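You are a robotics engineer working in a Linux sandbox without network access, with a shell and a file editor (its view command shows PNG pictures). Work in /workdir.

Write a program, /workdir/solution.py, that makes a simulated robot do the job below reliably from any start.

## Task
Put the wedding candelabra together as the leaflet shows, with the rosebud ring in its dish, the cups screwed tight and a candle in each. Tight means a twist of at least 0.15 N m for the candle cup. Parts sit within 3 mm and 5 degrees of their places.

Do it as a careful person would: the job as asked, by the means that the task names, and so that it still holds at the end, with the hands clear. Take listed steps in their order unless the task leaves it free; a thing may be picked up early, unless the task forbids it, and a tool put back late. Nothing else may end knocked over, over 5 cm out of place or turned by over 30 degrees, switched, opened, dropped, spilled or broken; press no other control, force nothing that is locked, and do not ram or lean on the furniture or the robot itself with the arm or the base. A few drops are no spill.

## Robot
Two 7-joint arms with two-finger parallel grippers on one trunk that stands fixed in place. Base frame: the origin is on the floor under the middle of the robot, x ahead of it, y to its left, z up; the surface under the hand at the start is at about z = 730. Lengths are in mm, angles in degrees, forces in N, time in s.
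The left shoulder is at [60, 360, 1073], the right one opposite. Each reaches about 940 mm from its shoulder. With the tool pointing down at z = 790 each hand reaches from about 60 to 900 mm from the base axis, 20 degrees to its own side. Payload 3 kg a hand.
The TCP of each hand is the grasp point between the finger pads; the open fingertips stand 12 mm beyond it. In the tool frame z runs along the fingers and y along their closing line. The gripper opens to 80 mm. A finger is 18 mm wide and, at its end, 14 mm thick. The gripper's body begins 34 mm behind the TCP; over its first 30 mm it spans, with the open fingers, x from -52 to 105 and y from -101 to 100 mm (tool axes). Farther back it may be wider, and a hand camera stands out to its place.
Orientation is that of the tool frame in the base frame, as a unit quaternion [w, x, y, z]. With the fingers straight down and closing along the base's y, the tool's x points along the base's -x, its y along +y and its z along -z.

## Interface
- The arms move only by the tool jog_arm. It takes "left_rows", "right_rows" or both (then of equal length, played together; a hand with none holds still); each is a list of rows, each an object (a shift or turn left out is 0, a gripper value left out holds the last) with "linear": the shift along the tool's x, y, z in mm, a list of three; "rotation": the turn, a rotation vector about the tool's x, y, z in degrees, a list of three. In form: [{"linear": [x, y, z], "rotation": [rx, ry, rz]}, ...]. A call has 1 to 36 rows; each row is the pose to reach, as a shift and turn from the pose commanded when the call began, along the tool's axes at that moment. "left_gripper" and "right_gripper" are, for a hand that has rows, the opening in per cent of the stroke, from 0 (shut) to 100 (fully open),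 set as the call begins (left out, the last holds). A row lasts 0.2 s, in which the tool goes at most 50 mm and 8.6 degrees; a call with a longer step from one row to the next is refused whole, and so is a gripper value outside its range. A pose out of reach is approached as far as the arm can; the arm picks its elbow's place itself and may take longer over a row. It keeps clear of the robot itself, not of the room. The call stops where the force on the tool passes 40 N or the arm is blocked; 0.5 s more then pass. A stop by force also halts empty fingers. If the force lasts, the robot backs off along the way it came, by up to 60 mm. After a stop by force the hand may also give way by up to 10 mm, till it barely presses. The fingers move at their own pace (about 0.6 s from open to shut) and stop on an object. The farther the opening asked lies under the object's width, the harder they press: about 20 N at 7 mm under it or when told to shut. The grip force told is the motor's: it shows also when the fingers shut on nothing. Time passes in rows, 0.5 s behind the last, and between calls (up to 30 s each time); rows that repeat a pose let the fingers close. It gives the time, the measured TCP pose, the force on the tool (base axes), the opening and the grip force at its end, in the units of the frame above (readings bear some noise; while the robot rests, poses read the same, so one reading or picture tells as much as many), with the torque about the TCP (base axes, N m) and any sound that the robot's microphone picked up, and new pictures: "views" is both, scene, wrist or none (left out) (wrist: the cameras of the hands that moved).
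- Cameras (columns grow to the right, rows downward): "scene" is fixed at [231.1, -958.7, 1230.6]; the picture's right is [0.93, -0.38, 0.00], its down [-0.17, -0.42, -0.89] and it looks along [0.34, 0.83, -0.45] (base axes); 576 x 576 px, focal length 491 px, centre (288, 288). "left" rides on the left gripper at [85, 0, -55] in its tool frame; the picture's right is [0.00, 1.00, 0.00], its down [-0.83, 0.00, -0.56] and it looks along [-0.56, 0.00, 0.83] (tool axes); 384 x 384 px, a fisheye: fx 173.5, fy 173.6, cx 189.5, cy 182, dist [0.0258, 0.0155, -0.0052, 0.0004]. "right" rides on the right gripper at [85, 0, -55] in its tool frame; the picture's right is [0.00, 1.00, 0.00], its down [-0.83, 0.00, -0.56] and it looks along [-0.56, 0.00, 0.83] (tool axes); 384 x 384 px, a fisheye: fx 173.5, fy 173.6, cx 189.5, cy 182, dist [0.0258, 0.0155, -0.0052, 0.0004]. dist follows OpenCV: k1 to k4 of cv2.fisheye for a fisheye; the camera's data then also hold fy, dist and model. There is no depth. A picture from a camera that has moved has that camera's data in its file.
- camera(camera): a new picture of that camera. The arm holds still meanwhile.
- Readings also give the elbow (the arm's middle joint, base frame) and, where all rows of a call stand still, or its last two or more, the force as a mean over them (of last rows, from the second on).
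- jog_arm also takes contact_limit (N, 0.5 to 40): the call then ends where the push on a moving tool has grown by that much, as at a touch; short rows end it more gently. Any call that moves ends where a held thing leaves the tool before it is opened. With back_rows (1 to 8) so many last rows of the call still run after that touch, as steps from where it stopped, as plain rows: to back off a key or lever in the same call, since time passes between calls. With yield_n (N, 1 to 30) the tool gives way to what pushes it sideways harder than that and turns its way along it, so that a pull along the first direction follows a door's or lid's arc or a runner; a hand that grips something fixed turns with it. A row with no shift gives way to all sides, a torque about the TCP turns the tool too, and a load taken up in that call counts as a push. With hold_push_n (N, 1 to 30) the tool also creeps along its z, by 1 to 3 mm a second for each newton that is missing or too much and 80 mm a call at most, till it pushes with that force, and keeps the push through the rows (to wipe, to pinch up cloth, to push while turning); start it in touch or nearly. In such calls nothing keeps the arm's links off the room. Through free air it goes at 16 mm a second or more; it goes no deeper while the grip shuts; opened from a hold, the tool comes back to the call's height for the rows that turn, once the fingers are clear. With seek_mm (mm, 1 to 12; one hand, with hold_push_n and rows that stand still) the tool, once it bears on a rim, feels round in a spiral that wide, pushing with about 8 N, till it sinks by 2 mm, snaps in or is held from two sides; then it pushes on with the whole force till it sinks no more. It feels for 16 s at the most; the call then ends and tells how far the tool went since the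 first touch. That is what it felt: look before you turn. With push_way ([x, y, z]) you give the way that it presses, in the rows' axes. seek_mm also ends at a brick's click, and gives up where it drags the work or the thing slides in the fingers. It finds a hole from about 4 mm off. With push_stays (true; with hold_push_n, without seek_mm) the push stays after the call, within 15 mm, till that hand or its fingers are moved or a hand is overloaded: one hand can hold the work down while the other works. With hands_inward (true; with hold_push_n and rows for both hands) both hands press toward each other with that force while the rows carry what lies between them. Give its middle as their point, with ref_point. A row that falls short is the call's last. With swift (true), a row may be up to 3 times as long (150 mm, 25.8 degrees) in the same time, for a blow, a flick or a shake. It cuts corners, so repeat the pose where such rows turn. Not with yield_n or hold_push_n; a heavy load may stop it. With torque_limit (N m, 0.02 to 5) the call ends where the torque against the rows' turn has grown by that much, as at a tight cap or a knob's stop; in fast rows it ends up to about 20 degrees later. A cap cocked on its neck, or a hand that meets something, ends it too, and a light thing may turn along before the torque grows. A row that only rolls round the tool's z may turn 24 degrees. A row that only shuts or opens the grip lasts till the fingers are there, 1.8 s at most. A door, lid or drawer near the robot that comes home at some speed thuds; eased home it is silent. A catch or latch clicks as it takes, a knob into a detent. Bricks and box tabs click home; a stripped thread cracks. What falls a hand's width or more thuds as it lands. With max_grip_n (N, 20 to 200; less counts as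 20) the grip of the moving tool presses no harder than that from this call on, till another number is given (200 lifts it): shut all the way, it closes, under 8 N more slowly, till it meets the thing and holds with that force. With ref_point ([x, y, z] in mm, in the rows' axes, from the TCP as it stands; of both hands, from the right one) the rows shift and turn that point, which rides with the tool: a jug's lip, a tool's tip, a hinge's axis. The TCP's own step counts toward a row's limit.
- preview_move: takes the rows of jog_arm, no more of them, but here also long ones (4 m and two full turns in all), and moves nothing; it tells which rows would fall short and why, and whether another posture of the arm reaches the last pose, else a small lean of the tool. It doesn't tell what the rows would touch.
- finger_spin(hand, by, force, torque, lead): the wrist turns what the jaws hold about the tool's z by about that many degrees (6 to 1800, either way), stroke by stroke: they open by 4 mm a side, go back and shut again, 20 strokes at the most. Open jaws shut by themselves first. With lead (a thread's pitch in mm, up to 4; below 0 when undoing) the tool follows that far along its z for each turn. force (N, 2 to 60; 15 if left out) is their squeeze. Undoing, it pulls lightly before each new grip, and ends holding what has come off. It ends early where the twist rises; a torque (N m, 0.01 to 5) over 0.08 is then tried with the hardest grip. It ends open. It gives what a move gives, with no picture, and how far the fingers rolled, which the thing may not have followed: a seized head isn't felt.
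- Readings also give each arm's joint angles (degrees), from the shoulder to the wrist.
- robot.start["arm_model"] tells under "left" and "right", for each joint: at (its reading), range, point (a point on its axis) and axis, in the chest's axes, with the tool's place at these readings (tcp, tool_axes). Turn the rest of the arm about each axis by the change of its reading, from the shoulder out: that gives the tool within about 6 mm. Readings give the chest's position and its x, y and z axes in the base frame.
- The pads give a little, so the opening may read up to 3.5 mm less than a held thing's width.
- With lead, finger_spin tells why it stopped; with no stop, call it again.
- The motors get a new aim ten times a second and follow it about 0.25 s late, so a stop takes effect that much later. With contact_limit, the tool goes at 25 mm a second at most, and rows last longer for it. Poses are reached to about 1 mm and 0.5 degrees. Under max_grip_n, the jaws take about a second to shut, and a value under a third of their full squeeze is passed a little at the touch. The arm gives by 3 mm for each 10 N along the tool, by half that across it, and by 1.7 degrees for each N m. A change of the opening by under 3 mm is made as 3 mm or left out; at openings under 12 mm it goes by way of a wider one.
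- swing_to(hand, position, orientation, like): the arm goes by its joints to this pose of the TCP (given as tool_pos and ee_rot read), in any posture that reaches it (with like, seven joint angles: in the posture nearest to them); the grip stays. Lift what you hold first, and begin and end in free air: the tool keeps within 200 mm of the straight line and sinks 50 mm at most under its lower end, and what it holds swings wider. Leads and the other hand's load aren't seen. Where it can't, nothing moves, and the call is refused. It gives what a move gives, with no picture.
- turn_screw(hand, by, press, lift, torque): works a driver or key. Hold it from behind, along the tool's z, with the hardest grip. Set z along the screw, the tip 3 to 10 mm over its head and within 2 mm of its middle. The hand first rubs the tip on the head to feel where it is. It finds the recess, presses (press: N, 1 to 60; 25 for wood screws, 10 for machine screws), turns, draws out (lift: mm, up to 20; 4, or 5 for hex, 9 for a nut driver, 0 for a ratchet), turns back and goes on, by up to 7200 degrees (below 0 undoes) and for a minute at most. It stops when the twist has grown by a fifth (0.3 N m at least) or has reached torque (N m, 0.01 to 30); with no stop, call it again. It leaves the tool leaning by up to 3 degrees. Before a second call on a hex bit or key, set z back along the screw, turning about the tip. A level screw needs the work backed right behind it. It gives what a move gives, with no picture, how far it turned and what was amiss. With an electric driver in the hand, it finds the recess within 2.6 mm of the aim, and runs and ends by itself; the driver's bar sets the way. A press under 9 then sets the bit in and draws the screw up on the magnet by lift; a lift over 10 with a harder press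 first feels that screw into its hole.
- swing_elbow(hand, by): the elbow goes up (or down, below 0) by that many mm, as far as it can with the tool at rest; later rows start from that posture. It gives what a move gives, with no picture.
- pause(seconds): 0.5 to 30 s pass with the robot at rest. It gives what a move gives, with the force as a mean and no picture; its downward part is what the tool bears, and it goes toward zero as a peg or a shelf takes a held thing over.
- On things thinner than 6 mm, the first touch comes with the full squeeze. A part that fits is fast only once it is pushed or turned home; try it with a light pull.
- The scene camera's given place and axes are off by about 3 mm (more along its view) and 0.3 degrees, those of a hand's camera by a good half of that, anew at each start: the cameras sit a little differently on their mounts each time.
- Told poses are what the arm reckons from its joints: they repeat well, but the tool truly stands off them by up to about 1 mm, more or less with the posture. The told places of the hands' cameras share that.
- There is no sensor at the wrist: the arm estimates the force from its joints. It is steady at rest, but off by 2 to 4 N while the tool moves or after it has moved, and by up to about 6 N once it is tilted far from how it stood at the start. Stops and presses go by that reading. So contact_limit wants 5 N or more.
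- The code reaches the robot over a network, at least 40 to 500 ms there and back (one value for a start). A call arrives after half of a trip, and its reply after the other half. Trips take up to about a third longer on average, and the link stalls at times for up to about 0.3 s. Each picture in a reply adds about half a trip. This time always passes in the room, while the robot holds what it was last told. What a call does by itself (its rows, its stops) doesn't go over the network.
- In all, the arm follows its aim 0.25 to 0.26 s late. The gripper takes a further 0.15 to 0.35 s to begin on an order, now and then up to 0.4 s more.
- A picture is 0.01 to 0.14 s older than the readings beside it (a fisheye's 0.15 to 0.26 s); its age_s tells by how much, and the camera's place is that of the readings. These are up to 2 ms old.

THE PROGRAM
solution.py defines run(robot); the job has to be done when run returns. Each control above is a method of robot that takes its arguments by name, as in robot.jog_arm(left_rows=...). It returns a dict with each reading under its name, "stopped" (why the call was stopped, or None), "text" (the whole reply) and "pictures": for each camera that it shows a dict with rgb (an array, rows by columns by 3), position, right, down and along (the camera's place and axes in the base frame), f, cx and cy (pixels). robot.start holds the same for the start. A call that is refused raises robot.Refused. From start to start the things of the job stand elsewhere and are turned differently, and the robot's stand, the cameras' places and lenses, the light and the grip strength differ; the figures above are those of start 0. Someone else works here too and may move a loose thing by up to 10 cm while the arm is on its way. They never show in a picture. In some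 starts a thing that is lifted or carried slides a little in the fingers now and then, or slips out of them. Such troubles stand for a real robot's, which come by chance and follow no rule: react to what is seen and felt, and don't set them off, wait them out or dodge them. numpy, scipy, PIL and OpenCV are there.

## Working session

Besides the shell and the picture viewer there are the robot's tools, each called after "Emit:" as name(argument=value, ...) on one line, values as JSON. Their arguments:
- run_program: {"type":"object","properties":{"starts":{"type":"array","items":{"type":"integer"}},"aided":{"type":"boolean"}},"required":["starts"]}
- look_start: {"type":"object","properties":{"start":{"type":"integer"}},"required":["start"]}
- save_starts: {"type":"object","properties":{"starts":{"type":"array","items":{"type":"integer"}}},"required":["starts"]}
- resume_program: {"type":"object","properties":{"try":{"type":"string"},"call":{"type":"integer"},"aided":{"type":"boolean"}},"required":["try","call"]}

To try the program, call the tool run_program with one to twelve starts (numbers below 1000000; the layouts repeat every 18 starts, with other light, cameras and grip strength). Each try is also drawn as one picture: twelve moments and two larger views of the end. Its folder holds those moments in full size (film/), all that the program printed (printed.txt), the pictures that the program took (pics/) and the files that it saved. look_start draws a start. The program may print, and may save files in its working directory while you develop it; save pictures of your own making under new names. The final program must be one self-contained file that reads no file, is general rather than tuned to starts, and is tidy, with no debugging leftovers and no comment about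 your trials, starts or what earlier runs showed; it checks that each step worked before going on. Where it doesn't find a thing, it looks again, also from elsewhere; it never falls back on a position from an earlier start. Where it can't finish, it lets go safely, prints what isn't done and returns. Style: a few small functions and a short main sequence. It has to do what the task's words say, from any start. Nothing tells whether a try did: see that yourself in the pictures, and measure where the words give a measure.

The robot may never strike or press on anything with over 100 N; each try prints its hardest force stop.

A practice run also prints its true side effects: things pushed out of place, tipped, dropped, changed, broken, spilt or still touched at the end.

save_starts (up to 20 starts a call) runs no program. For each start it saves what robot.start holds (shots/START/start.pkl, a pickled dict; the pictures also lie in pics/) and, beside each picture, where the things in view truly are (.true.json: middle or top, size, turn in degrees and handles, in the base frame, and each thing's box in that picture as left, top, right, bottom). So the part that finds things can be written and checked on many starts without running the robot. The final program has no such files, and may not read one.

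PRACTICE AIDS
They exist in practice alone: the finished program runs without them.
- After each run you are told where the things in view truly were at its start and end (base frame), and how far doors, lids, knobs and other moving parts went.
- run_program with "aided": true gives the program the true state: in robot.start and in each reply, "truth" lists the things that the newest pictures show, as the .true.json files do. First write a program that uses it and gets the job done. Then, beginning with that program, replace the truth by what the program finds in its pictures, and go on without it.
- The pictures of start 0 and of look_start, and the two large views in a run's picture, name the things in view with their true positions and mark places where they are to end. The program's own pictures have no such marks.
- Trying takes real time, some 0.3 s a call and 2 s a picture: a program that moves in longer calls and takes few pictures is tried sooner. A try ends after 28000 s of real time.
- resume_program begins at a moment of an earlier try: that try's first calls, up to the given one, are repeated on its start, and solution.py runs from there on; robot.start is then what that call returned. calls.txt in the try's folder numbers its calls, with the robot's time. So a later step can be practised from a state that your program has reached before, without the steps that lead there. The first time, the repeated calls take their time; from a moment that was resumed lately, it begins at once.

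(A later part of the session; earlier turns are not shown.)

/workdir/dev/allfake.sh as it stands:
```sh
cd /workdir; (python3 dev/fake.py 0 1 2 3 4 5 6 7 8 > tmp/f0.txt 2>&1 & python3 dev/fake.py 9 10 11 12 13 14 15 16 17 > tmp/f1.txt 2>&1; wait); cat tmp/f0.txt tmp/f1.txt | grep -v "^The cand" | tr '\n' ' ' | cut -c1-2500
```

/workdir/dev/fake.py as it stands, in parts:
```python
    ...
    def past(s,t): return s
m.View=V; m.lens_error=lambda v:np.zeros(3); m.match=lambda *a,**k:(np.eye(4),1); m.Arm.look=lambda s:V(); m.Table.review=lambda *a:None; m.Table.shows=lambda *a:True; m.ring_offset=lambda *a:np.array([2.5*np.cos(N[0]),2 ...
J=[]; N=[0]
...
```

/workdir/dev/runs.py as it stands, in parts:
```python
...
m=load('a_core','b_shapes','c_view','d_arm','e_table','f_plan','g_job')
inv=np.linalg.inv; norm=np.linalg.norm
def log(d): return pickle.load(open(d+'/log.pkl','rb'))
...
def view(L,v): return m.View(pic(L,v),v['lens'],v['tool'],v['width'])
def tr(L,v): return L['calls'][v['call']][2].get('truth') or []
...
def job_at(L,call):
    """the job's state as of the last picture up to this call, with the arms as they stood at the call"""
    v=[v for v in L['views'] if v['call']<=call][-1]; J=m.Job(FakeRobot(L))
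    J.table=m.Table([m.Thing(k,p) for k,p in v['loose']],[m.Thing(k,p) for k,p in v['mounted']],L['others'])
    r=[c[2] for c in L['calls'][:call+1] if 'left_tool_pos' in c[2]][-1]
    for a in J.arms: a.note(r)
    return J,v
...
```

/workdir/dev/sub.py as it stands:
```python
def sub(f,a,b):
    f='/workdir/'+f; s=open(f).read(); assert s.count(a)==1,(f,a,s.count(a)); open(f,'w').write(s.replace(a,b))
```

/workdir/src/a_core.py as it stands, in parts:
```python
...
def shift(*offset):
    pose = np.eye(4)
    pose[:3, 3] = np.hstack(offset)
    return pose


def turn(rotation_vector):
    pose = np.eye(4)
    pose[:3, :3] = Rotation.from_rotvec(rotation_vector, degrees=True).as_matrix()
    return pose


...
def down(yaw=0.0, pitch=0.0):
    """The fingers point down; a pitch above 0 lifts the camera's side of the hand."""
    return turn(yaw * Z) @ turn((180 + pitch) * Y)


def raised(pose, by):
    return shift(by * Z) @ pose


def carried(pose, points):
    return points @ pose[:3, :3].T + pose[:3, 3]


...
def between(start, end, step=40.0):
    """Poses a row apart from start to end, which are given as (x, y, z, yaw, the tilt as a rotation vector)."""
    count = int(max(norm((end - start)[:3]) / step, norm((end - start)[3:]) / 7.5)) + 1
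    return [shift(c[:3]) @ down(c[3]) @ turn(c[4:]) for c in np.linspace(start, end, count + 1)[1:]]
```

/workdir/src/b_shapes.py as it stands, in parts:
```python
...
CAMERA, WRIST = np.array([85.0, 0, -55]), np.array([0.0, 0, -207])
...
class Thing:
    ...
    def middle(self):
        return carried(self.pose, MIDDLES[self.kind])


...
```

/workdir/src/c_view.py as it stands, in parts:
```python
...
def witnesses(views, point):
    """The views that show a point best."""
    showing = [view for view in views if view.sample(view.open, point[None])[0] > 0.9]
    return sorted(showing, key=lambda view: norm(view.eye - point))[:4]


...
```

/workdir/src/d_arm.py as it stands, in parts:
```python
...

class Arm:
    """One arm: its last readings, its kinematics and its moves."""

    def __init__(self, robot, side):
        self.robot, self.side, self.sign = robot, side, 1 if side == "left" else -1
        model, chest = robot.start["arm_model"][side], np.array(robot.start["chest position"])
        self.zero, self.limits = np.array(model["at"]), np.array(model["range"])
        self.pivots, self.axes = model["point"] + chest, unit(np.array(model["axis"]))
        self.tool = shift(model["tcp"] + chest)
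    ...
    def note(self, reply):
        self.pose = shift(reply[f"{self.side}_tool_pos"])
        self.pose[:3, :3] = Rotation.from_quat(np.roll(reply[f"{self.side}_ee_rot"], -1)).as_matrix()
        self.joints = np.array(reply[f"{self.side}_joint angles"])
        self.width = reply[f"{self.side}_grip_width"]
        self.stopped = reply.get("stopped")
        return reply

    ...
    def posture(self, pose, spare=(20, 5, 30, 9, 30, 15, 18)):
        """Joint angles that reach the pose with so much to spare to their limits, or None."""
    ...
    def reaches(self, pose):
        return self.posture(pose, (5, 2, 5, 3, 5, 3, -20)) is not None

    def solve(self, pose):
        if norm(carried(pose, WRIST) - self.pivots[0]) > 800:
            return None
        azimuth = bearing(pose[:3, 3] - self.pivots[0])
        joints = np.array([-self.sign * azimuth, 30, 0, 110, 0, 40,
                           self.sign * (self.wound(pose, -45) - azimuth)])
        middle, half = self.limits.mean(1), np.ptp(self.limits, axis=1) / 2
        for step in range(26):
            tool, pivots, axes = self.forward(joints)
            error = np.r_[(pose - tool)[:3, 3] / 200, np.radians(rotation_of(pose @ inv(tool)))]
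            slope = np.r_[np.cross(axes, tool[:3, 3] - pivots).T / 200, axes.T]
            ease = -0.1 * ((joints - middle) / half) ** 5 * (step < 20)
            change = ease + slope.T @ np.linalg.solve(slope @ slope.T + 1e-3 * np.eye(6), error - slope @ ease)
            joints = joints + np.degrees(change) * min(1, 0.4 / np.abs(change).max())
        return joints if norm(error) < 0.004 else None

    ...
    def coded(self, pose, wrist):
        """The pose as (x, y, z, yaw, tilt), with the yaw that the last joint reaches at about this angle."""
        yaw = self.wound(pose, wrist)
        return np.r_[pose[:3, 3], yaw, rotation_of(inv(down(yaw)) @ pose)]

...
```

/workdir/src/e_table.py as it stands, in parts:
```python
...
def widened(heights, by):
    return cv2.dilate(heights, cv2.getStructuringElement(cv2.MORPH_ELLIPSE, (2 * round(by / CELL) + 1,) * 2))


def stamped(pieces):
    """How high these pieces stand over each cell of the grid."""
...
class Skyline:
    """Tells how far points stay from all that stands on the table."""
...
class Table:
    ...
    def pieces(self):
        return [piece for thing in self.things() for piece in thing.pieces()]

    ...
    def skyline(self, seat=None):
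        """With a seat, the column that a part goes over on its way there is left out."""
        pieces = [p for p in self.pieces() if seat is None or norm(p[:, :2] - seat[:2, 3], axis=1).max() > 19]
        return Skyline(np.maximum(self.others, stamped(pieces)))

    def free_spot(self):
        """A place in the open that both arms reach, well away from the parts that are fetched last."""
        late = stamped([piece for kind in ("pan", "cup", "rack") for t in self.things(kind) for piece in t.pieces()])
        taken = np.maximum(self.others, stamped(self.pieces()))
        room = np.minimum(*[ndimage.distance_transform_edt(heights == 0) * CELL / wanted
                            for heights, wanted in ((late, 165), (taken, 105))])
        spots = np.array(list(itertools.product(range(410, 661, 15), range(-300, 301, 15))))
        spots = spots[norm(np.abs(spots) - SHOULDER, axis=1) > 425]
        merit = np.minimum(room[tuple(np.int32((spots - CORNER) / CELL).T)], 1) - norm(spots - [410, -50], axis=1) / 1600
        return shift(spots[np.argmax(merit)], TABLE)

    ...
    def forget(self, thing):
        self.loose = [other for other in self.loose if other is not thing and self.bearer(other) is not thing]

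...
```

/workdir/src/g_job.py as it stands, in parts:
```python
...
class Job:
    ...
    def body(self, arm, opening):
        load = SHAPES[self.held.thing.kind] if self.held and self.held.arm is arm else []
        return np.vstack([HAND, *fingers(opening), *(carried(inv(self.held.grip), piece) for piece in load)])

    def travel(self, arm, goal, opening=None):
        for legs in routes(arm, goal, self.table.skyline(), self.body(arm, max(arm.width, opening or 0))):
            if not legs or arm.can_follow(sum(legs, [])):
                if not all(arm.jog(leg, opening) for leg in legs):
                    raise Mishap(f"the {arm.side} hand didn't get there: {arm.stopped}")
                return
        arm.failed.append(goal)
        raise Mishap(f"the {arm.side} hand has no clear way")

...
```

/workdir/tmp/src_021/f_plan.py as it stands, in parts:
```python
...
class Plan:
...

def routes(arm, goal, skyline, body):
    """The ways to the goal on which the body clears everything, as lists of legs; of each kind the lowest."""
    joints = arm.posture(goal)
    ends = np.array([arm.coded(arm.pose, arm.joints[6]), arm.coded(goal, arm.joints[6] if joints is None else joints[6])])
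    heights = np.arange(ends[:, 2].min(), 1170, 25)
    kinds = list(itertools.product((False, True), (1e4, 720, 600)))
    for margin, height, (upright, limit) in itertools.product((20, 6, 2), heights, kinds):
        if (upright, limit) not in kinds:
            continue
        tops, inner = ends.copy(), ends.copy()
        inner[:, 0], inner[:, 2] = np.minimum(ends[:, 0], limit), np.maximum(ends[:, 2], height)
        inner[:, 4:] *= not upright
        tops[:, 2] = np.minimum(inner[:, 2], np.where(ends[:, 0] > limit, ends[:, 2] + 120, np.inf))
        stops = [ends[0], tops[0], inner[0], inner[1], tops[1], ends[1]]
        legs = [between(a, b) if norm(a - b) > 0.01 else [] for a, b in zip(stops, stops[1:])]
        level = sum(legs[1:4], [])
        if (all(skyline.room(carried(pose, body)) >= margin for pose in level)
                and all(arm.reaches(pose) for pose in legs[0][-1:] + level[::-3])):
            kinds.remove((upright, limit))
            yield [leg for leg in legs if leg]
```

View /workdir/tmp/a.png

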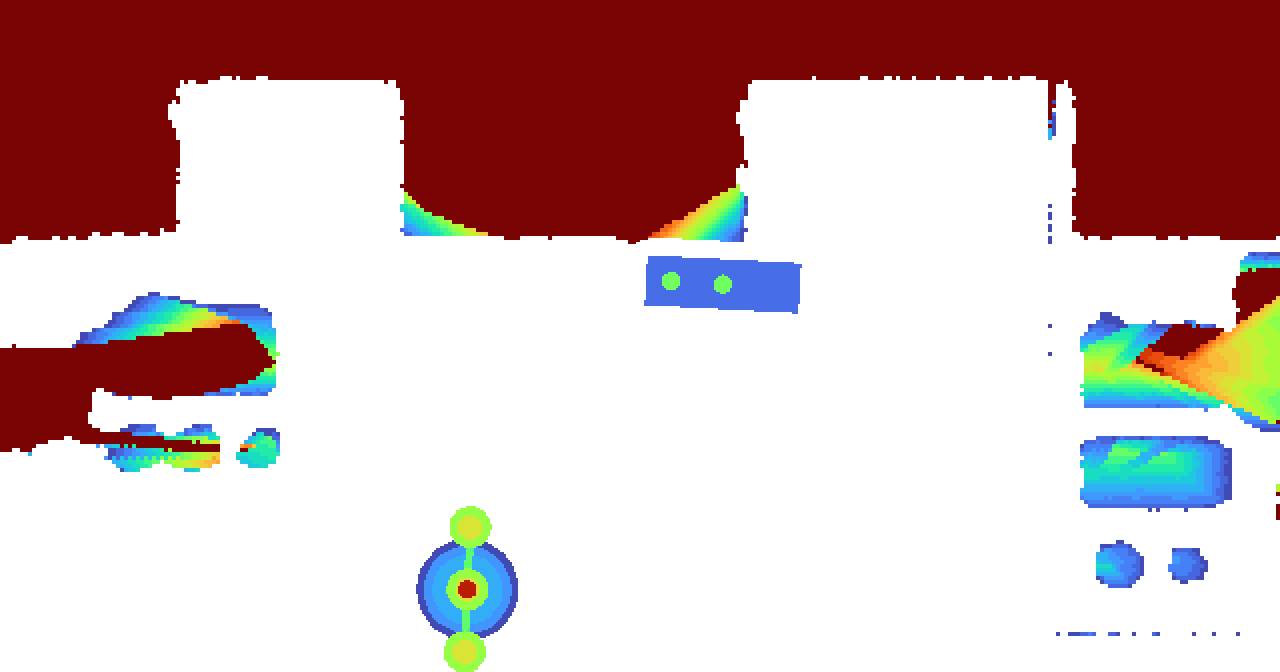

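```bash
cd /workdir; python3 - <<'E'
import sys; sys.path.insert(0,'/workdir/dev')
from runs import *
L=log('runs/024_start5')
for i in range(425,len(L['calls'])):
    T=L['calls'][i][2].get('truth')
    if T: print(i,[(u['name'][-6:],u['centre'],u['yaw'],u['tilt']) for u in T if u['name'] in('candelabra foot','taper candle','candelabra arm bar')])
im=cv2.imread('runs/024_start5/film/11_923s.png'); im2=cv2.imread('runs/024_start5/film/10_810s.png'); print(im.shape)
cv2.imwrite('tmp/a.png',np.hstack([im2,im]))
E
tail -5 runs/024_start5/printed.txt; tail -22 runs/024_start5/calls.txt | cut -c1-200
```

```text
425 [('a foot', [441.0, 165.0, 789.0], -92.0, 0), ('rm bar', [441.0, 165.0, 834.0], 178.0, 0), ('candle', [826.0, -89.0, 793.0], -93.0, 0), ('candle', [822.0, -154.0, 793.0], -93.0, 0), ('candle', [441.0, 164.0, 913.0], -47.0, 0)]
426 [('a foot', [441.0, 165.0, 789.0], -92.0, 0), ('rm bar', [441.0, 165.0, 834.0], 178.0, 0), ('candle', [826.0, -89.0, 793.0], -93.0, 0), ('candle', [822.0, -154.0, 793.0], -93.0, 0), ('candle', [441.0, 164.0, 913.0], -47.0, 0)]
427 [('a foot', [441.0, 165.0, 789.0], -92.0, 0), ('rm bar', [441.0, 165.0, 834.0], 178.0, 0), ('candle', [826.0, -89.0, 793.0], -93.0, 0), ('candle', [822.0, -154.0, 793.0], -93.0, 0), ('candle', [441.0, 164.0, 913.0], -47.0, 0)]
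428 [('a foot', [441.0, 165.0, 789.0], -92.0, 0), ('rm bar', [441.0, 165.0, 834.0], 178.0, 0), ('candle', [826.0, -89.0, 793.0], -93.0, 0), ('candle', [822.0, -154.0, 793.0], -93.0, 0), ('candle', [441.0, 164.0, 913.0], -47.0, 0)]
429 [('a foot', [441.0, 165.0, 789.0], -92.0, 0), ('rm bar', [441.0, 165.0, 834.0], 178.0, 0), ('candle', [826.0, -89.0, 793.0], -93.0, 0), ('candle', [822.0, -154.0, 793.0], -93.0, 0), ('candle', [441.0, 164.0, 913.0], -47.0, 0)]
430 [('a foot', [441.0, 165.0, 789.0], -92.0, 0), ('rm bar', [441.0, 165.0, 834.0], 178.0, 0), ('candle', [826.0, -89.0, 793.0], -93.0, 0), ('candle', [822.0, -154.0, 793.0], -93.0, 0), ('candle', [441.0, 164.0, 913.0], -47.0, 0)]
431 [('a foot', [441.0, 165.0, 789.0], -92.0, 0), ('rm bar', [441.0, 165.0, 834.0], 178.0, 0), ('candle', [826.0, -89.0, 793.0], -93.0, 0), ('candle', [822.0, -154.0, 793.0], -93.0, 0), ('candle', [441.0, 164.0, 913.0], -47.0, 0)]
432 [('a foot', [441.0, 165.0, 789.0], -92.0, 0), ('rm bar', [441.0, 165.0, 834.0], 178.0, 0), ('candle', [826.0, -89.0, 793.0], -93.0, 0), ('candle', [822.0, -154.0, 793.0], -93.0, 0), ('candle', [441.0, 164.0, 913.0], -47.0, 0)]
433 [('a foot', [441.0, 165.0, 789.0], -92.0, 0), ('rm bar', [441.0, 165.0, 834.0], 178.0, 0), ('candle', [826.0, -89.0, 793.0], -93.0, 0), ('candle', [822.0, -154.0, 793.0], -93.0, 0), ('candle', [441.0, 164.0, 913.0], -47.0, 0)]
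434 [('a foot', [441.0, 165.0, 789.0], -92.0, 0), ('rm bar', [441.0, 165.0, 834.0], 178.0, 0), ('candle', [826.0, -89.0, 793.0], -93.0, 0), ('candle', [822.0, -154.0, 793.0], -93.0, 0), ('candle', [441.0, 164.0, 913.0], -47.0, 0)]
435 [('a foot', [441.0, 165.0, 789.0], -92.0, 0), ('rm bar', [441.0, 165.0, 834.0], 178.0, 0), ('candle', [826.0, -89.0, 793.0], -93.0, 0), ('candle', [822.0, -154.0, 793.0], -93.0, 0), ('candle', [441.0, 164.0, 913.0], -47.0, 0)]
436 [('a foot', [441.0, 165.0, 789.0], -92.0, 0), ('rm bar', [441.0, 165.0, 834.0], 178.0, 0), ('candle', [826.0, -89.0, 793.0], -93.0, 0), ('candle', [822.0, -154.0, 793.0], -93.0, 0), ('candle', [441.0, 164.0, 913.0], -47.0, 0)]
437 [('a foot', [441.0, 165.0, 789.0], -92.0, 0), ('rm bar', [441.0, 165.0, 834.0], 178.0, 0), ('candle', [826.0, -89.0, 793.0], -93.0, 0), ('candle', [822.0, -154.0, 793.0], -93.0, 0), ('candle', [441.0, 164.0, 913.0], -47.0, 0)]
438 [('a foot', [441.0, 165.0, 789.0], -92.0, 0), ('rm bar', [441.0, 165.0, 834.0], 178.0, 0), ('candle', [826.0, -89.0, 793.0], -93.0, 0), ('candle', [822.0, -154.0, 793.0], -93.0, 0), ('candle', [441.0, 164.0, 913.0], -47.0, 0)]
439 [('a foot', [441.0, 165.0, 789.0], -92.0, 0), ('rm bar', [441.0, 165.0, 834.0], 178.0, 0), ('candle', [826.0, -89.0, 793.0], -93.0, 0), ('candle', [822.0, -154.0, 793.0], -93.0, 0), ('candle', [441.0, 164.0, 913.0], -47.0, 0)]
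440 [('a foot', [441.0, 165.0, 789.0], -92.0, 0), ('rm bar', [441.0, 165.0, 834.0], 178.0, 0), ('candle', [826.0, -89.0, 793.0], -93.0, 0), ('candle', [822.0, -154.0, 793.0], -93.0, 0), ('candle', [441.0, 164.0, 913.0], -47.0, 0)]
441 [('a foot', [441.0, 165.0, 789.0], -92.0, 0), ('rm bar', [441.0, 165.0, 834.0], 178.0, 0), ('candle', [826.0, -89.0, 793.0], -93.0, 0), ('candle', [823.0, -155.0, 793.0], -93.0, 1), ('candle', [441.0, 164.0, 913.0], -47.0, 0)]
442 [('a foot', [441.0, 165.0, 789.0], -92.0, 0), ('rm bar', [441.0, 165.0, 834.0], 178.0, 0), ('candle', [826.0, -89.0, 793.0], -93.0, 0), ('candle', [823.0, -154.0, 847.0], -93.0, 0), ('candle', [441.0, 164.0, 913.0], -47.0, 0)]
443 [('a foot', [441.0, 165.0, 789.0], -92.0, 0), ('rm bar', [441.0, 165.0, 834.0], 178.0, 0), ('candle', [826.0, -89.0, 793.0], -93.0, 0), ('candle', [823.0, -155.0, 847.0], -93.0, 0), ('candle', [441.0, 164.0, 913.0], -47.0, 0)]
444 [('a foot', [441.0, 165.0, 789.0], -92.0, 0), ('rm bar', [441.0, 165.0, 834.0], 178.0, 0), ('candle', [826.0, -89.0, 793.0], -93.0, 0), ('candle', [822.0, -154.0, 948.0], -93.0, 0), ('candle', [441.0, 164.0, 913.0], -47.0, 0)]
445 [('a foot', [441.0, 165.0, 789.0], -92.0, 0), ('rm bar', [441.0, 165.0, 834.0], 178.0, 0), ('candle', [826.0, -89.0, 793.0], -93.0, 0), ('candle', [600.0, -156.0, 946.0], -93.0, 0), ('candle', [441.0, 164.0, 913.0], -47.0, 0)]
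446 [('a foot', [430.0, 190.0, 808.0], -93.0, 22), ('rm bar', [422.0, 205.0, 849.0], -179.0, 22), ('candle', [826.0, -89.0, 793.0], -93.0, 0), ('candle', [384.0, 228.0, 951.0], -3.0, 1), ('candle', [406.0, 234.0, 921.0], -53.0, 26)]
447 [('a foot', [442.0, 166.0, 790.0], -91.0, 0), ('rm bar', [442.0, 166.0, 834.0], 179.0, 0), ('candle', [826.0, -89.0, 793.0], -93.0, 0), ('candle', [381.0, 237.0, 946.0], -2.0, 1), ('candle', [443.0, 167.0, 914.0], -60.0, 2)]
448 [('a foot', [442.0, 166.0, 789.0], -91.0, 0), ('rm bar', [442.0, 166.0, 834.0], 179.0, 0), ('candle', [826.0, -89.0, 793.0], -93.0, 0), ('candle', [382.0, 237.0, 947.0], -2.0, 1), ('candle', [442.0, 166.0, 913.0], -59.0, 0)]
449 [('a foot', [442.0, 166.0, 789.0], -91.0, 0), ('rm bar', [442.0, 166.0, 834.0], 179.0, 0), ('candle', [826.0, -89.0, 793.0], -93.0, 0), ('candle', [382.0, 237.0, 947.0], -2.0, 1), ('candle', [442.0, 166.0, 913.0], -59.0, 0)]
450 [('a foot', [442.0, 166.0, 789.0], -91.0, 0), ('rm bar', [442.0, 166.0, 834.0], 179.0, 0), ('candle', [826.0, -89.0, 793.0], -93.0, 0), ('candle', [382.0, 237.0, 947.0], -2.0, 2), ('candle', [442.0, 166.0, 913.0], -59.0, 0)]
451 [('a foot', [442.0, 166.0, 789.0], -91.0, 0), ('rm bar', [442.0, 166.0, 834.0], 179.0, 0), ('candle', [826.0, -89.0, 793.0], -93.0, 0), ('candle', [382.0, 237.0, 947.0], -2.0, 2), ('candle', [442.0, 166.0, 913.0], -59.0, 0)]
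452 [('a foot', [442.0, 166.0, 789.0], -91.0, 0), ('rm bar', [442.0, 166.0, 834.0], 179.0, 0), ('candle', [826.0, -89.0, 793.0], -93.0, 0), ('candle', [382.0, 237.0, 947.0], -2.0, 2), ('candle', [442.0, 166.0, 913.0], -59.0, 0)]
453 [('a foot', [442.0, 166.0, 789.0], -91.0, 0), ('rm bar', [442.0, 166.0, 834.0], 179.0, 0), ('candle', [826.0, -89.0, 793.0], -93.0, 0), ('candle', [382.0, 237.0, 947.0], -2.0, 2), ('candle', [442.0, 166.0, 913.0], -59.0, 0)]
454 [('a foot', [442.0, 166.0, 789.0], -91.0, 0), ('rm bar', [442.0, 166.0, 834.0], 179.0, 0), ('candle', [826.0, -89.0, 793.0], -93.0, 0), ('candle', [382.0, 237.0, 947.0], -2.0, 2), ('candle', [442.0, 166.0, 913.0], -59.0, 0)]
455 [('a foot', [442.0, 166.0, 789.0], -91.0, 0), ('rm bar', [442.0, 166.0, 834.0], 179.0, 0), ('candle', [826.0, -89.0, 793.0], -93.0, 0), ('candle', [382.0, 237.0, 947.0], -2.0, 2), ('candle', [442.0, 166.0, 913.0], -59.0, 0)]
456 [('a foot', [442.0, 166.0, 789.0], -91.0, 0), ('rm bar', [442.0, 166.0, 834.0], 179.0, 0), ('candle', [826.0, -89.0, 793.0], -93.0, 0), ('candle', [382.0, 237.0, 972.0], -2.0, 2), ('candle', [442.0, 166.0, 913.0], -59.0, 0)]
457 [('a foot', [442.0, 166.0, 789.0], -91.0, 0), ('rm bar', [442.0, 166.0, 834.0], 179.0, 0), ('candle', [826.0, -89.0, 793.0], -93.0, 0), ('candle', [333.0, -590.0, 1030.0], -135.0, 1), ('candle', [442.0, 166.0, 913.0], -59.0, 0)]
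(400, 640, 3)
Setback: the right hand has no clear way.
Setback: the right hand has no clear way.
Setback: the right hand has no clear way.
Setback: the right hand has no clear way.
Not done: set on the candle, set on the candle.
437 887.3 s jog_arm
438 888.5 s jog_arm
439 888.5 s camera
440 889.8 s jog_arm
441 892.6 s jog_arm
442 894.2 s jog_arm
443 896.5 s jog_arm
444 897.1 s preview_move
445 898.7 s jog_arm
446 901.0 s jog_arm
447 904.6 s jog_arm
448 905.5 s jog_arm
449 906.7 s jog_arm
450 908.3 s jog_arm
451 910.0 s jog_arm
452 911.6 s jog_arm
453 913.2 s jog_arm
454 914.8 s jog_arm
455 916.5 s jog_arm
456 917.0 s preview_move
457 918.2 s jog_arm
458 923.4 s jog_arm
```

View /workdir/runs/024_start5/film.png

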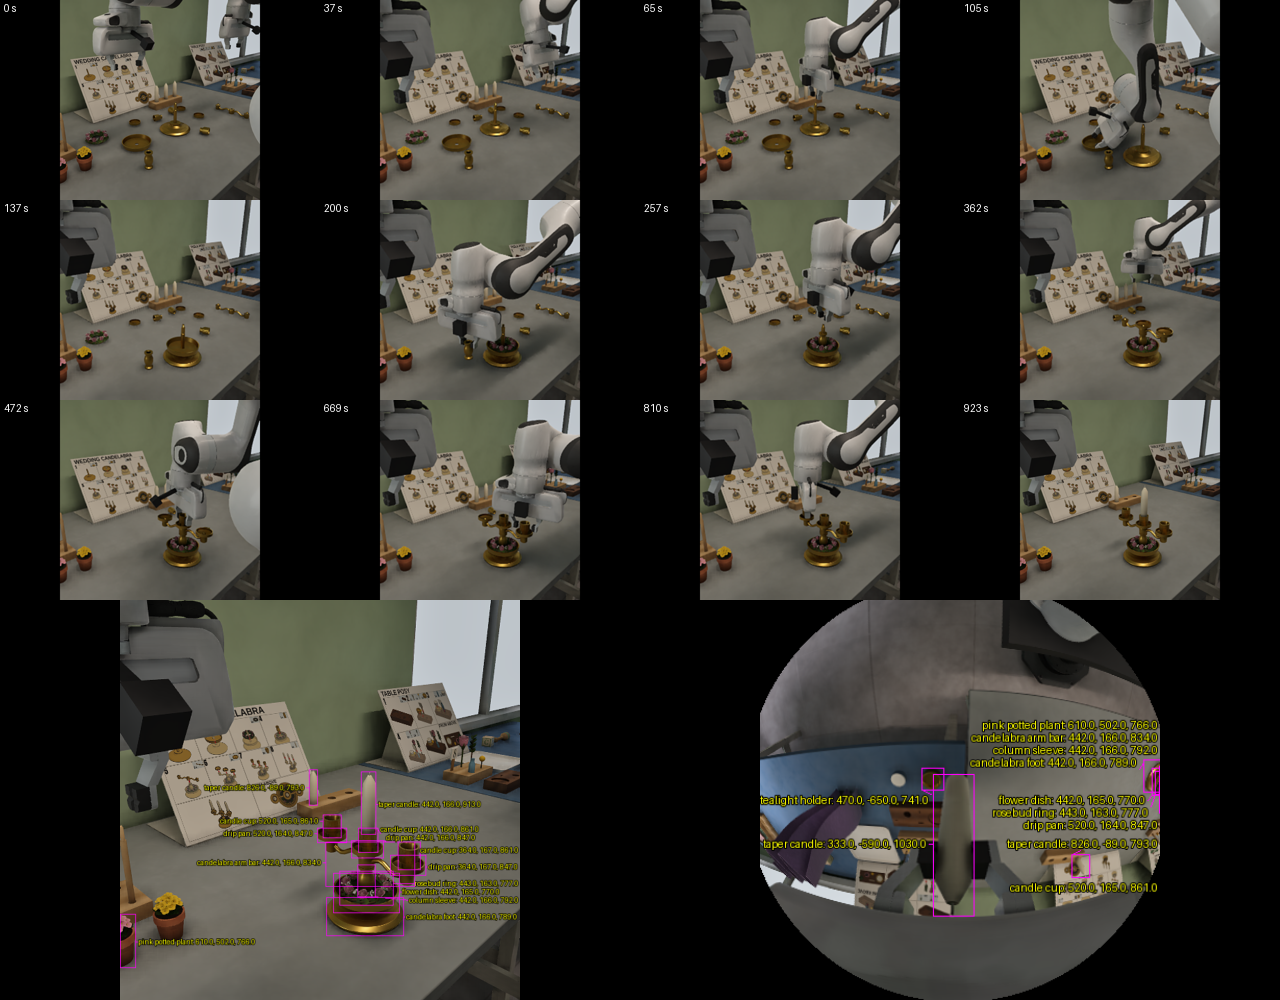

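```bash
cd /workdir; cp -r src tmp/src_024; PYTHONPATH=dev python3 - <<'E'
from sub import sub
s=open('/workdir/src/f_plan.py').read()
i=s.index('def routes(')
s=s[:i]+'''def stops_between(ends, height, upright, limit):
    """A way that rises, draws back to x = limit, crosses over at this height and comes down likewise."""
    tops, inner = ends.copy(), ends.copy()
    inner[:, 0], inner[:, 2] = np.minimum(ends[:, 0], limit), np.maximum(ends[:, 2], height)
    inner[:, 4:] *= not upright
    tops[:, 2] = np.minimum(inner[:, 2], np.where(ends[:, 0] > limit, ends[:, 2] + 120, np.inf))
    return [ends[0], tops[0], inner[0], inner[1], tops[1], ends[1]]


def routes(arm, goal, skyline, body):
    """The ways to the goal on which the body clears everything, as lists of legs; of each style the lowest."""
    joints = arm.posture(goal)
    ends = np.array([arm.coded(arm.pose, arm.joints[6]), arm.coded(goal, arm.joints[6] if joints is None else joints[6])])
    styles = list(itertools.product((False, True), (1e4, 720, 600)))
    margins = ((20, 20, 20), (6, 20, 6), (2, 20, 2), (2, 6, 2), (2, 2, 2))
    for rooms, height, style in itertools.product(margins, np.arange(ends[:, 2].min(), 1170, 25), styles):
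        stops = stops_between(ends, height, *style)
        if style in styles and all(skyline.room(carried(pose, body)) >= room
                                   for start, end, room in zip(stops[1:], stops[2:], rooms)
                                   for pose in between(start, end, 12)):
            legs = [between(start, end) for start, end in zip(stops, stops[1:]) if norm(start - end) > 0.01]
            if all(arm.reaches(pose) for leg in legs for pose in leg[::-3]):
                styles.remove(style)
                yield legs
'''
open('/workdir/src/f_plan.py','w').write(s)
sub('src/e_table.py','''    def free_spot(self):''','''    def airspace(self):
        """The skyline for a travelling hand, which gives the parts a wider berth."""
        return Skyline(np.maximum(self.others, widened(stamped(self.pieces()), 10) + 10))

    def free_spot(self):''')
sub('src/g_job.py','routes(arm, goal, self.table.skyline(), self','routes(arm, goal, self.table.airspace(), self')
E
cat > tmp/r3.py <<'E'
import sys; sys.path.insert(0,'/workdir/dev')
from runs import *
import time
np.set_printoptions(precision=0,suppress=True,linewidth=200)
def show(J,arm,goal,dbg=False):
    t=time.time(); r=next(m.routes(arm,goal,J.table.airspace(),J.body(arm,arm.width)),None)
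    print('start',arm.coded(arm.pose,arm.joints[6]),'goal',arm.coded(goal,0),None if arm.posture(goal) is None else arm.posture(goal),'%.2fs'%(time.time()-t))
    if r: 
        for l in r: print('    ',arm.coded(l[-1],0))
    else:
        print('  NONE'); sk=J.table.airspace(); body=J.body(arm,arm.width); j=arm.posture(goal)
        ends=np.array([arm.coded(arm.pose,arm.joints[6]),arm.coded(goal,arm.joints[6] if j is None else j[6])])
        for h in np.arange(ends[:,2].min(),1170,50):
            for st in ((False,1e4),(False,720),(False,600),(True,600)):
                s=m.stops_between(ends,h,*st)
                print('   ',round(h),st,[min(sk.room(m.carried(p,body)) for p in m.between(a,b,12)) for a,b in zip(s[1:4],s[2:5])],[int(all(arm.reaches(p) for p in m.between(a,b))) for a,b in zip(s,s[1:])])
def hold(J,L,call,arm,kind):
    v=[v for v in L['views'] if v['call']<=call][-1]
if __name__=='__main__':
    L=log('runs/024_start5'); J,v=job_at(L,442); arm=J.arms[1]
    c=[t for t in J.table.loose if t.kind=='candle' and abs(t.middle()[1]+155)<5][0]; J.table.forget(c)
    H=[h for h in m.HOLDS if h.kind=='candle'][0]; grip=inv(c.pose)@m.raised(arm.pose,-55); J.held=m.Plan(0,c,arm,H,grip)
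    show(J,arm,m.shift(383.7,227.5,945)@m.down(132.5))
    arm.note(L['calls'][448][2]); show(J,arm,m.raised(c.pose@grip,45))
E
python3 tmp/r3.py; sed -n 150,162p runs/022_start4/log.txt | cut -c1-220
```

```text
start [ 823. -155.  878.   42.   -0.    0.   -0.] goal [384. 228. 945. 132.   0.   0.  -0.] [ 61.  29.   0.  97.  -0.  54. -71.] 1.98s
  NONE
    878 (False, 10000.0) [12, 0, 12] [1, 1, 1, 1, 1]
    878 (False, 720) [12, 0, 12] [1, 1, 1, 1, 1]
    878 (False, 600) [12, 0, 12] [1, 1, 1, 1, 1]
    878 (True, 600) [12, 0, 12] [1, 1, 1, 1, 1]
    928 (False, 10000.0) [20, 0, 12] [1, 1, 1, 1, 1]
    928 (False, 720) [20, 0, 12] [1, 1, 1, 1, 1]
    928 (False, 600) [20, 0, 12] [1, 1, 1, 1, 1]
    928 (True, 600) [20, 0, 12] [1, 1, 1, 1, 1]
    978 (False, 10000.0) [20, 0, 20] [1, 1, 1, 1, 1]
    978 (False, 720) [20, 0, 20] [1, 1, 1, 1, 1]
    978 (False, 600) [20, 0, 20] [1, 1, 1, 1, 1]
    978 (True, 600) [20, 0, 20] [1, 1, 1, 1, 1]
    1028 (False, 10000.0) [20, 0, 20] [0, 0, 1, 1, 1]
    1028 (False, 720) [20, 0, 20] [0, 1, 1, 1, 1]
    1028 (False, 600) [20, 0, 20] [0, 1, 1, 1, 1]
    1028 (True, 600) [20, 0, 20] [0, 1, 1, 1, 1]
    1078 (False, 10000.0) [20, 12, 20] [0, 0, 1, 1, 1]
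    1078 (False, 720) [20, 12, 20] [0, 1, 1, 1, 1]
    1078 (False, 600) [20, 12, 20] [0, 1, 1, 1, 1]
    1078 (True, 600) [20, 12, 20] [0, 1, 1, 1, 1]
    1128 (False, 10000.0) [20, 20, 20] [0, 0, 0, 1, 1]
    1128 (False, 720) [20, 20, 20] [0, 1, 1, 1, 1]
    1128 (False, 600) [20, 20, 20] [0, 1, 1, 1, 1]
    1128 (True, 600) [20, 20, 20] [0, 1, 1, 1, 1]
start [383. 235. 979. 132.   2.  -1.  -0.] goal [ 823. -155.  868.   42.   -0.    0.   -0.] [ 15.  62.   0.  51.   0.  68. -27.] 1.85s
  NONE
    868 (False, 10000.0) [20, 0, 6] [1, 1, 1, 1, 1]
    868 (False, 720) [20, 0, 6] [1, 1, 1, 1, 1]
    868 (False, 600) [20, 0, 6] [1, 1, 1, 1, 1]
    868 (True, 600) [20, 0, 6] [1, 1, 1, 1, 1]
    918 (False, 10000.0) [20, 0, 20] [1, 1, 1, 1, 1]
    918 (False, 720) [20, 0, 20] [1, 1, 1, 1, 1]
    918 (False, 600) [20, 0, 20] [1, 1, 1, 1, 1]
    918 (True, 600) [20, 0, 20] [1, 1, 1, 1, 1]
    968 (False, 10000.0) [20, 0, 20] [1, 1, 1, 1, 1]
    968 (False, 720) [20, 0, 20] [1, 1, 1, 1, 1]
    968 (False, 600) [20, 0, 20] [1, 1, 1, 1, 1]
    968 (True, 600) [20, 0, 20] [1, 1, 1, 1, 1]
    1018 (False, 10000.0) [20, 0, 20] [1, 1, 0, 0, 1]
    1018 (False, 720) [20, 0, 20] [1, 1, 1, 0, 1]
    1018 (False, 600) [20, 0, 20] [1, 1, 1, 0, 1]
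    1018 (True, 600) [20, 0, 20] [1, 1, 1, 0, 1]
    1068 (False, 10000.0) [20, 6, 20] [1, 1, 0, 0, 0]
    1068 (False, 720) [20, 6, 20] [1, 1, 1, 0, 1]
    1068 (False, 600) [20, 6, 20] [1, 1, 1, 0, 1]
    1068 (True, 600) [20, 6, 20] [1, 1, 1, 0, 1]
    1118 (False, 10000.0) [20, 20, 20] [1, 1, 0, 0, 0]
    1118 (False, 720) [20, 20, 20] [1, 1, 1, 0, 1]
    1118 (False, 600) [20, 20, 20] [1, 1, 1, 0, 1]
    1118 (True, 600) [20, 20, 20] [1, 1, 1, 0, 1]
    1168 (False, 10000.0) [20, 20, 20] [1, 1, 0, 0, 0]
    1168 (False, 720) [20, 20, 20] [1, 1, 1, 0, 1]
    1168 (False, 600) [20, 20, 20] [1, 1, 1, 0, 1]
    1168 (True, 600) [20, 20, 20] [1, 1, 1, 0, 1]
[417 933]     jog_arm left ['contact_limit'] [503.4, 362.2, 871.6] F [1.5, 0.5, 0.4] w 43.8 []
[418 964]     finger_spin left [] [503.8, 361.8, 871.1] F [1.6, -1.0, -0.8] w 44.7 ['fingers rolled: 400.0', 'strokes: 4']
[419 967]     jog_arm left ['contact_limit'] [502.8, 362.6, 871.3] F [2.1, 0.9, 0.6] w 44.7 []
[420 1004]     finger_spin left [] [504.0, 361.7, 870.5] F [0.4, -0.9, -0.5] w 44.7 ['fingers rolled: 293.0', 'strokes: 5', 'stopped: the twist at the wrist rose to the torque asked for']
[422 1007] TAKE candle right [ 667.1 -124.8  790.6] cost 0 pick [60.8  0. ] place [484.1 286.6 945.   60.8  -0. ]
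[432 1022]   seen [-0.1 -0.6 -0.1] ERR candle [ 0.1 -0.4 -0.5] tilt 0 yaw -74.0
[433 1025]     jog_arm right ['contact_limit'] [667.4, -125.0, 824.4] F [-1.1, 0.2, -2.5] w 38.1 []
[435 1029]   took 19.2 [ 24.  31.  -3. 104.   2.  44. -41.]
[435 1029] MISHAP the right hand has no clear way
[442 1040]     jog_arm right ['contact_limit'] [667.4, -125.1, 824.5] F [-0.5, -0.4, -1.7] w 19.2 ['stopped in row 12 (right hand): the force on the tool changed by as much as was asked; the commanded pose now ']
[442 1040]   touch -0.1
[444 1044] TAKE candle right [ 684.9 -187.3  790.6] cost 0 pick [75.8  0. ] place [484.1 286.6 945.   60.8   0. ]
[452 1053]   seen [-0. -1. -0.] ERR candle [-0.2 -0.3 -0.4] tilt 0 yaw -74.0
```

```bash
cd /workdir; PYTHONPATH=dev python3 - <<'E'
from sub import sub
s=open('/workdir/src/f_plan.py').read()
i=s.index('def stops_between(')
s=s[:i]+'''def stops_between(ends, headrooms, shoulder, height, upright, limit):
    """A way that rises, draws back to this limit, crosses over at this height and comes down likewise."""
    tops, inner = ends.copy(), ends.copy()
    out = np.minimum(ends[:, :2], [limit, np.inf]) - shoulder
    inner[:, :2] = shoulder + out * np.minimum(1, (limit + 20) / norm(out, axis=1, keepdims=True))
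    inner[:, 2] = np.maximum(ends[:, 2], height)
    inner[:, 4:] *= not upright
    tops[:, 2] = np.minimum(inner[:, 2], ends[:, 2] + headrooms)
    return [ends[0], tops[0], inner[0], inner[1], tops[1], ends[1]]


def routes(arm, goal, skyline, body):
    """The ways to the goal on which the body clears everything, as lists of legs; of each style the lowest."""
    joints = arm.posture(goal)
    ends = np.array([arm.coded(arm.pose, arm.joints[6]), arm.coded(goal, arm.joints[6] if joints is None else joints[6])])
    headrooms = [arm.headroom(pose) for pose in (arm.pose, goal)]
    styles = list(itertools.product((False, True), (1e4, 720, 600)))
    margins = ((20, 20, 20), (6, 20, 6), (2, 6, 2), (2, 2, 2))
    for rooms, height, style in itertools.product(margins, np.arange(ends[:, 2].min(), 1170, 25), styles):
        stops = stops_between(ends, headrooms, arm.pivots[0, :2], height, *style)
        if style in styles and all(skyline.room(carried(pose, body)) >= room
                                   for start, end, room in zip(stops[1:], stops[2:], rooms)
                                   for pose in between(start, end, 12)):
            legs = [between(start, end) for start, end in zip(stops, stops[1:]) if norm(start - end) > 0.01]
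            if all(arm.reaches(pose) for leg in legs for pose in leg[::-3]):
                styles.remove(style)
                yield legs
'''
open('/workdir/src/f_plan.py','w').write(s)
sub('src/d_arm.py','''    def solve(self, pose):
        if norm(carried(pose, WRIST) - self.pivots[0]) > 800:''','''    def headroom(self, pose):
        """How far the tool can rise from this pose before the arm is stretched."""
        wrist = carried(pose, WRIST) - self.pivots[0]
        return max(0, np.sqrt(max(0, (STRETCH - 2) ** 2 - norm(wrist[:2]) ** 2)) - wrist[2])

    def solve(self, pose):
        if norm(carried(pose, WRIST) - self.pivots[0]) > STRETCH:''')
sub('src/d_arm.py','''class Arm:''','''STRETCH = 800    # from the shoulder to the wrist


class Arm:''')
sub('src/a_core.py','''    return [shift(c[:3]) @ down(c[3]) @ turn(c[4:]) for c in np.linspace(start, end, count + 1)[1:]]''',
'''    codes, poses = np.linspace(start, end, count + 1)[1:], np.tile(np.eye(4), (count, 1, 1))
    yaws, flip, tilts = (Rotation.from_rotvec(v, degrees=True) for v in (codes[:, 3:4] * Z, 180 * Y, codes[:, 4:]))
    poses[:, :3, :3], poses[:, :3, 3] = (yaws * flip * tilts).as_matrix(), codes[:, :3]
    return list(poses)''')
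sub('tmp/r3.py','s=m.stops_between(ends,h,*st)','s=m.stops_between(ends,[arm.headroom(p) for p in (arm.pose,goal)],arm.pivots[0,:2],h,*st)')
E
python3 tmp/r3.py; time bash dev/allfake.sh
```

```text
start [ 823. -155.  878.   42.   -0.    0.   -0.] goal [384. 228. 945. 132.   0.   0.  -0.] [ 61.  29.   0.  97.  -0.  54. -71.] 0.15s
     [ 823. -155.  968.   42.   -0.    0.   -0.]
     [ 600. -155. 1028.   42.   -0.    0.    0.]
     [ 359.  183. 1028.  132.   -0.   -0.   -0.]
     [ 384.  228. 1028.  132.   -0.   -0.   -0.]
     [384. 228. 945. 132.  -0.  -0.  -0.]
start [383. 235. 979. 132.   2.  -1.  -0.] goal [ 823. -155.  868.   42.   -0.    0.   -0.] [ 15.  62.   0.  51.   0.  68. -27.] 0.06s
     [ 383.  235. 1018.  132.    2.   -1.   -0.]
     [ 355.  185. 1018.  132.    2.   -1.   -0.]
     [ 600. -155. 1018.   42.   -0.    0.   -0.]
     [ 823. -155.  968.   42.   -0.    0.    0.]
     [ 823. -155.  868.   42.   -0.    0.    0.]
layout 0 Setback: the ring lies off the middle of its dish. Setback: the ring lies off the middle of its dish. Setback: the ring lies off the middle of its dish. Setback: the ring lies off the middle of its dish. Setback: the ring lies off the middle of its dish. Setback: the ring lies off the middle of its dish. Setback: the ring lies off the middle of its dish. Not done: centre the ring, set on the sleeve, set on the bar, set on the pan, set on the pan, set on the pan, set on the cup, screw the cup tight, set on the cup, screw the cup tight, set on the cup, screw the cup tight, set on the candle, set on the candle, set on the candle.    calls 297 6s layout 1 Setback: the ring lies off the middle of its dish. Setback: the ring lies off the middle of its dish. Setback: the ring lies off the middle of its dish. Setback: the ring lies off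 the middle of its dish. Setback: the ring lies off the middle of its dish. Setback: the ring lies off the middle of its dish. Setback: the ring lies off the middle of its dish. Not done: centre the ring, set on the sleeve, set on the bar, set on the pan, set on the pan, set on the pan, set on the cup, screw the cup tight, set on the cup, screw the cup tight, set on the cup, screw the cup tight, set on the candle, set on the candle, set on the candle.    calls 295 6s layout 2 Setback: the ring lies off the middle of its dish. Setback: the ring lies off the middle of its dish. Setback: the ring lies off the middle of its dish. Setback: the ring lies off the middle of its dish. Setback: the ring lies off the middle of its dish. Setback: the ring lies off the middle of its dish. Setback: the ring lies off the middle of its dish. Not done: centre the ring, set on the sleeve, set on the bar, set on the pan, set on the pan, set on the pan, set on the cup, screw the cup tight, set on the cup, screw the cup tight, set on the cup, screw the cup tight, set on the candle, set on the candle, set on the candle.    calls 294 6s layout 3 Setback: the ring lies off the middle of its dish. Setback: the ring lies off the middle of its dish. Setback: the ring lies off the middle of its dish. Setback: the ring lies off the middle of its dish. Setback: the ring lies off the middle of its dish. Setback: the ring lies off the middle of its dish. Setback: the ring lies off the middle of its dish. Not done: centre the ring, set on the sleeve, set on the bar, set on the pan, set on the pan, set on the pan, set on the cup, screw the cup tight, set on 
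real	0m55.868s
user	1m49.066s
sys	0m1.516s
```

```bash
cd /workdir; sed -i 's/np.array(\[2.5\*np.cos(N\[0\]),2.5\*np.sin(N\[0\]),0\])/np.array([1.7*np.cos(N[0]),1.7*np.sin(N[0]),0])/' dev/fake.py; time bash dev/allfake.sh; cat tmp/s6.py
```

```text
layout 0    calls 332 15s layout 1    calls 345 26s layout 2    calls 331 14s layout 3    calls 325 15s layout 4    unreachable left travel [524.44 353.17 944.   133.    -0.    -0.    -0.  ]    unreachable left travel [524.44 353.17 946.5  133.    -0.    -0.    -0.  ]    calls 338 14s layout 5    calls 336 21s layout 6    calls 329 19s layout 7    calls 338 23s layout 8    calls 349 24s layout 9    calls 358 31s layout 10    calls 337 17s layout 11    calls 328 13s layout 12    calls 328 17s layout 13    calls 323 12s layout 14    calls 331 17s layout 15    calls 337 15s layout 16    calls 337 11s layout 17    calls 348 12s 
import sys; sys.path.insert(0,'/workdir/dev')
from runs import *
L=log('runs/024_start9'); J,v=job_at(L,361); top(J)
cup=[t for t in J.table.loose if t.kind=='cup'][0]; print(cup.pose)
sk=J.table.without(cup).skyline(); arm=J.arms[1]
for hold,g in m.grips(cup):
    p=cup.pose@g; j=arm.posture(p)
    print(hold.height,arm.coded(p,0)[3:],[sk.room(m.carried(p,x)) for x in (np.vstack(m.fingers(hold.loose)),m.HAND)],j is not None and j.round(),j is not None and sk.room(arm.forearm(j)),m.effort(arm,p,hold.loose,sk))
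print(m.plan_for(J.table,J.arms,[cup],m.seat_of('cup',78,J.base)).cost, J.table.without(cup).free_spot()[:2,3])
real	2m51.375s
user	5m14.531s
sys	0m2.081s
```

```bash
cd /workdir; python3 tmp/s6.py 2>&1 | cut -c1-200; python3 - <<'E'
import sys; sys.path.insert(0,'/workdir/dev')
from runs import *
L=log('runs/024_start9'); 
J,v=job_at(L,361)
cup=[t for t in J.table.loose if t.kind=='cup'][0]
print([(u['name'],u['centre'],u['yaw'],u['tilt'],u.get('size')) for u in tr(L,L['views'][-1]) if u['name'] in('leaflet','candle rack','candle cup')])
print([(u['name'],u['centre'],u['yaw'],u['tilt']) for u in L['start'].get('truth',[]) if u['name'] in('leaflet','candle rack','candle cup')])
W=m.witnesses([view(L,v) for v in L['views'][-16:]],cup.middle())
a=cv2.imread('tmp/a.png')[:600,400:1000]
cv2.imwrite('tmp/a.png',np.hstack([a]+[cv2.resize(w.lens['rgb'][...,::-1],(600,600)) for w in W[:1]]))
E
```

```text
[[  -0.     -0.78   -0.63  836.47]
 [   0.     -0.63    0.78 -191.12]
 [  -1.      0.      0.    744.44]
 [   0.      0.      0.      1.  ]]
25 [128.73   0.   -45.    -0.  ] [6, 0] False False inf
25 [128.73  -0.    -0.    -0.  ] [2, 0] [  14.   73.    0.   49.   -0.   58. -115.] 20 inf
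25 [128.73   0.    15.    -0.  ] [0, 0] [  20.   68.   -7.   60.  -10.   47. -104.] 20 inf
25 [128.73   0.    30.    -0.  ] [0, 0] [ 28.  68. -16.  65. -22.  41. -90.] 20 inf
25 [128.73  -0.    45.    -0.  ] [0, 0] [ 37.  71. -26.  66. -31.  41. -76.] 20 inf
25 [-51.27  -0.    45.    -0.  ] [6, 0] False False inf
25 [-51.27  -0.     0.     0.  ] [2, 0] [15. 73. -2. 49.  2. 58. 64.] 20 inf
25 [-51.27  -0.   -15.    -0.  ] [0, 0] [ 23.  69. -11.  60.  -6.  46.  74.] 20 inf
25 [-51.27  -0.   -28.    -0.  ] [0, 0] [ 31.  69. -21.  65. -12.  41.  85.] 20 inf
18 [-141.27    0.     45.     -0.  ] [0, 0] False False inf
18 [ 38.73  -0.   -45.     0.  ] [0, 0] [-14.  71.  36.  85.  10.  -5. -60.] 20 inf
18 [-141.27    0.     30.     -0.  ] [0, 0] False False inf
18 [ 38.73  -0.   -30.     0.  ] [0, 0] [  1.  63.  15.  80.  12.  12. -44.] 20 inf
18 [-141.27    0.     15.     -0.  ] [6, 0] False False inf
18 [ 38.73  -0.   -15.    -0.  ] [6, 0] [ 10.  64.   4.  70.   5.  33. -32.] 20 inf
18 [-141.27   -0.      0.     -0.  ] [6, 0] False False inf
18 [38.73 -0.   -0.   -0.  ] [6, 2] [ 13.  75.   0.  46.  -0.  59. -25.] 20 inf
18 [-141.27   -0.    -15.     -0.  ] [12, 0] False False inf
18 [38.73  0.   15.   -0.  ] [12, 0] False False inf
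18 [-141.27    0.    -30.      0.  ] [6, 0] False False inf
18 [38.73  0.   30.   -0.  ] [6, 0] False False inf
18 [-141.27   -0.    -45.     -0.  ] [6, 0] False False inf
18 [38.73  0.   45.   -0.  ] [6, 0] False False inf
inf [410. -90.]
[('candle cup', [603.0, 77.0, 861.0], 106.0, 0, [29.0, 29.0, 36.0]), ('candle cup', [828.0, -179.0, 744.0], -52.0, 90, [29.0, 29.0, 36.0]), ('candle cup', [526.0, 64.0, 865.0], -93.0, 0, [29.0, 29.0, 36.0]), ('leaflet', [924.0, 85.0, 863.0], -90.0, 0, [420.0, 193.0, 265.0])]
[('candle cup', [740.0, -267.0, 744.0], 20.0, 90), ('candle cup', [828.0, -179.0, 744.0], -52.0, 90), ('candle cup', [592.0, -76.0, 744.0], -31.0, 90)]
```

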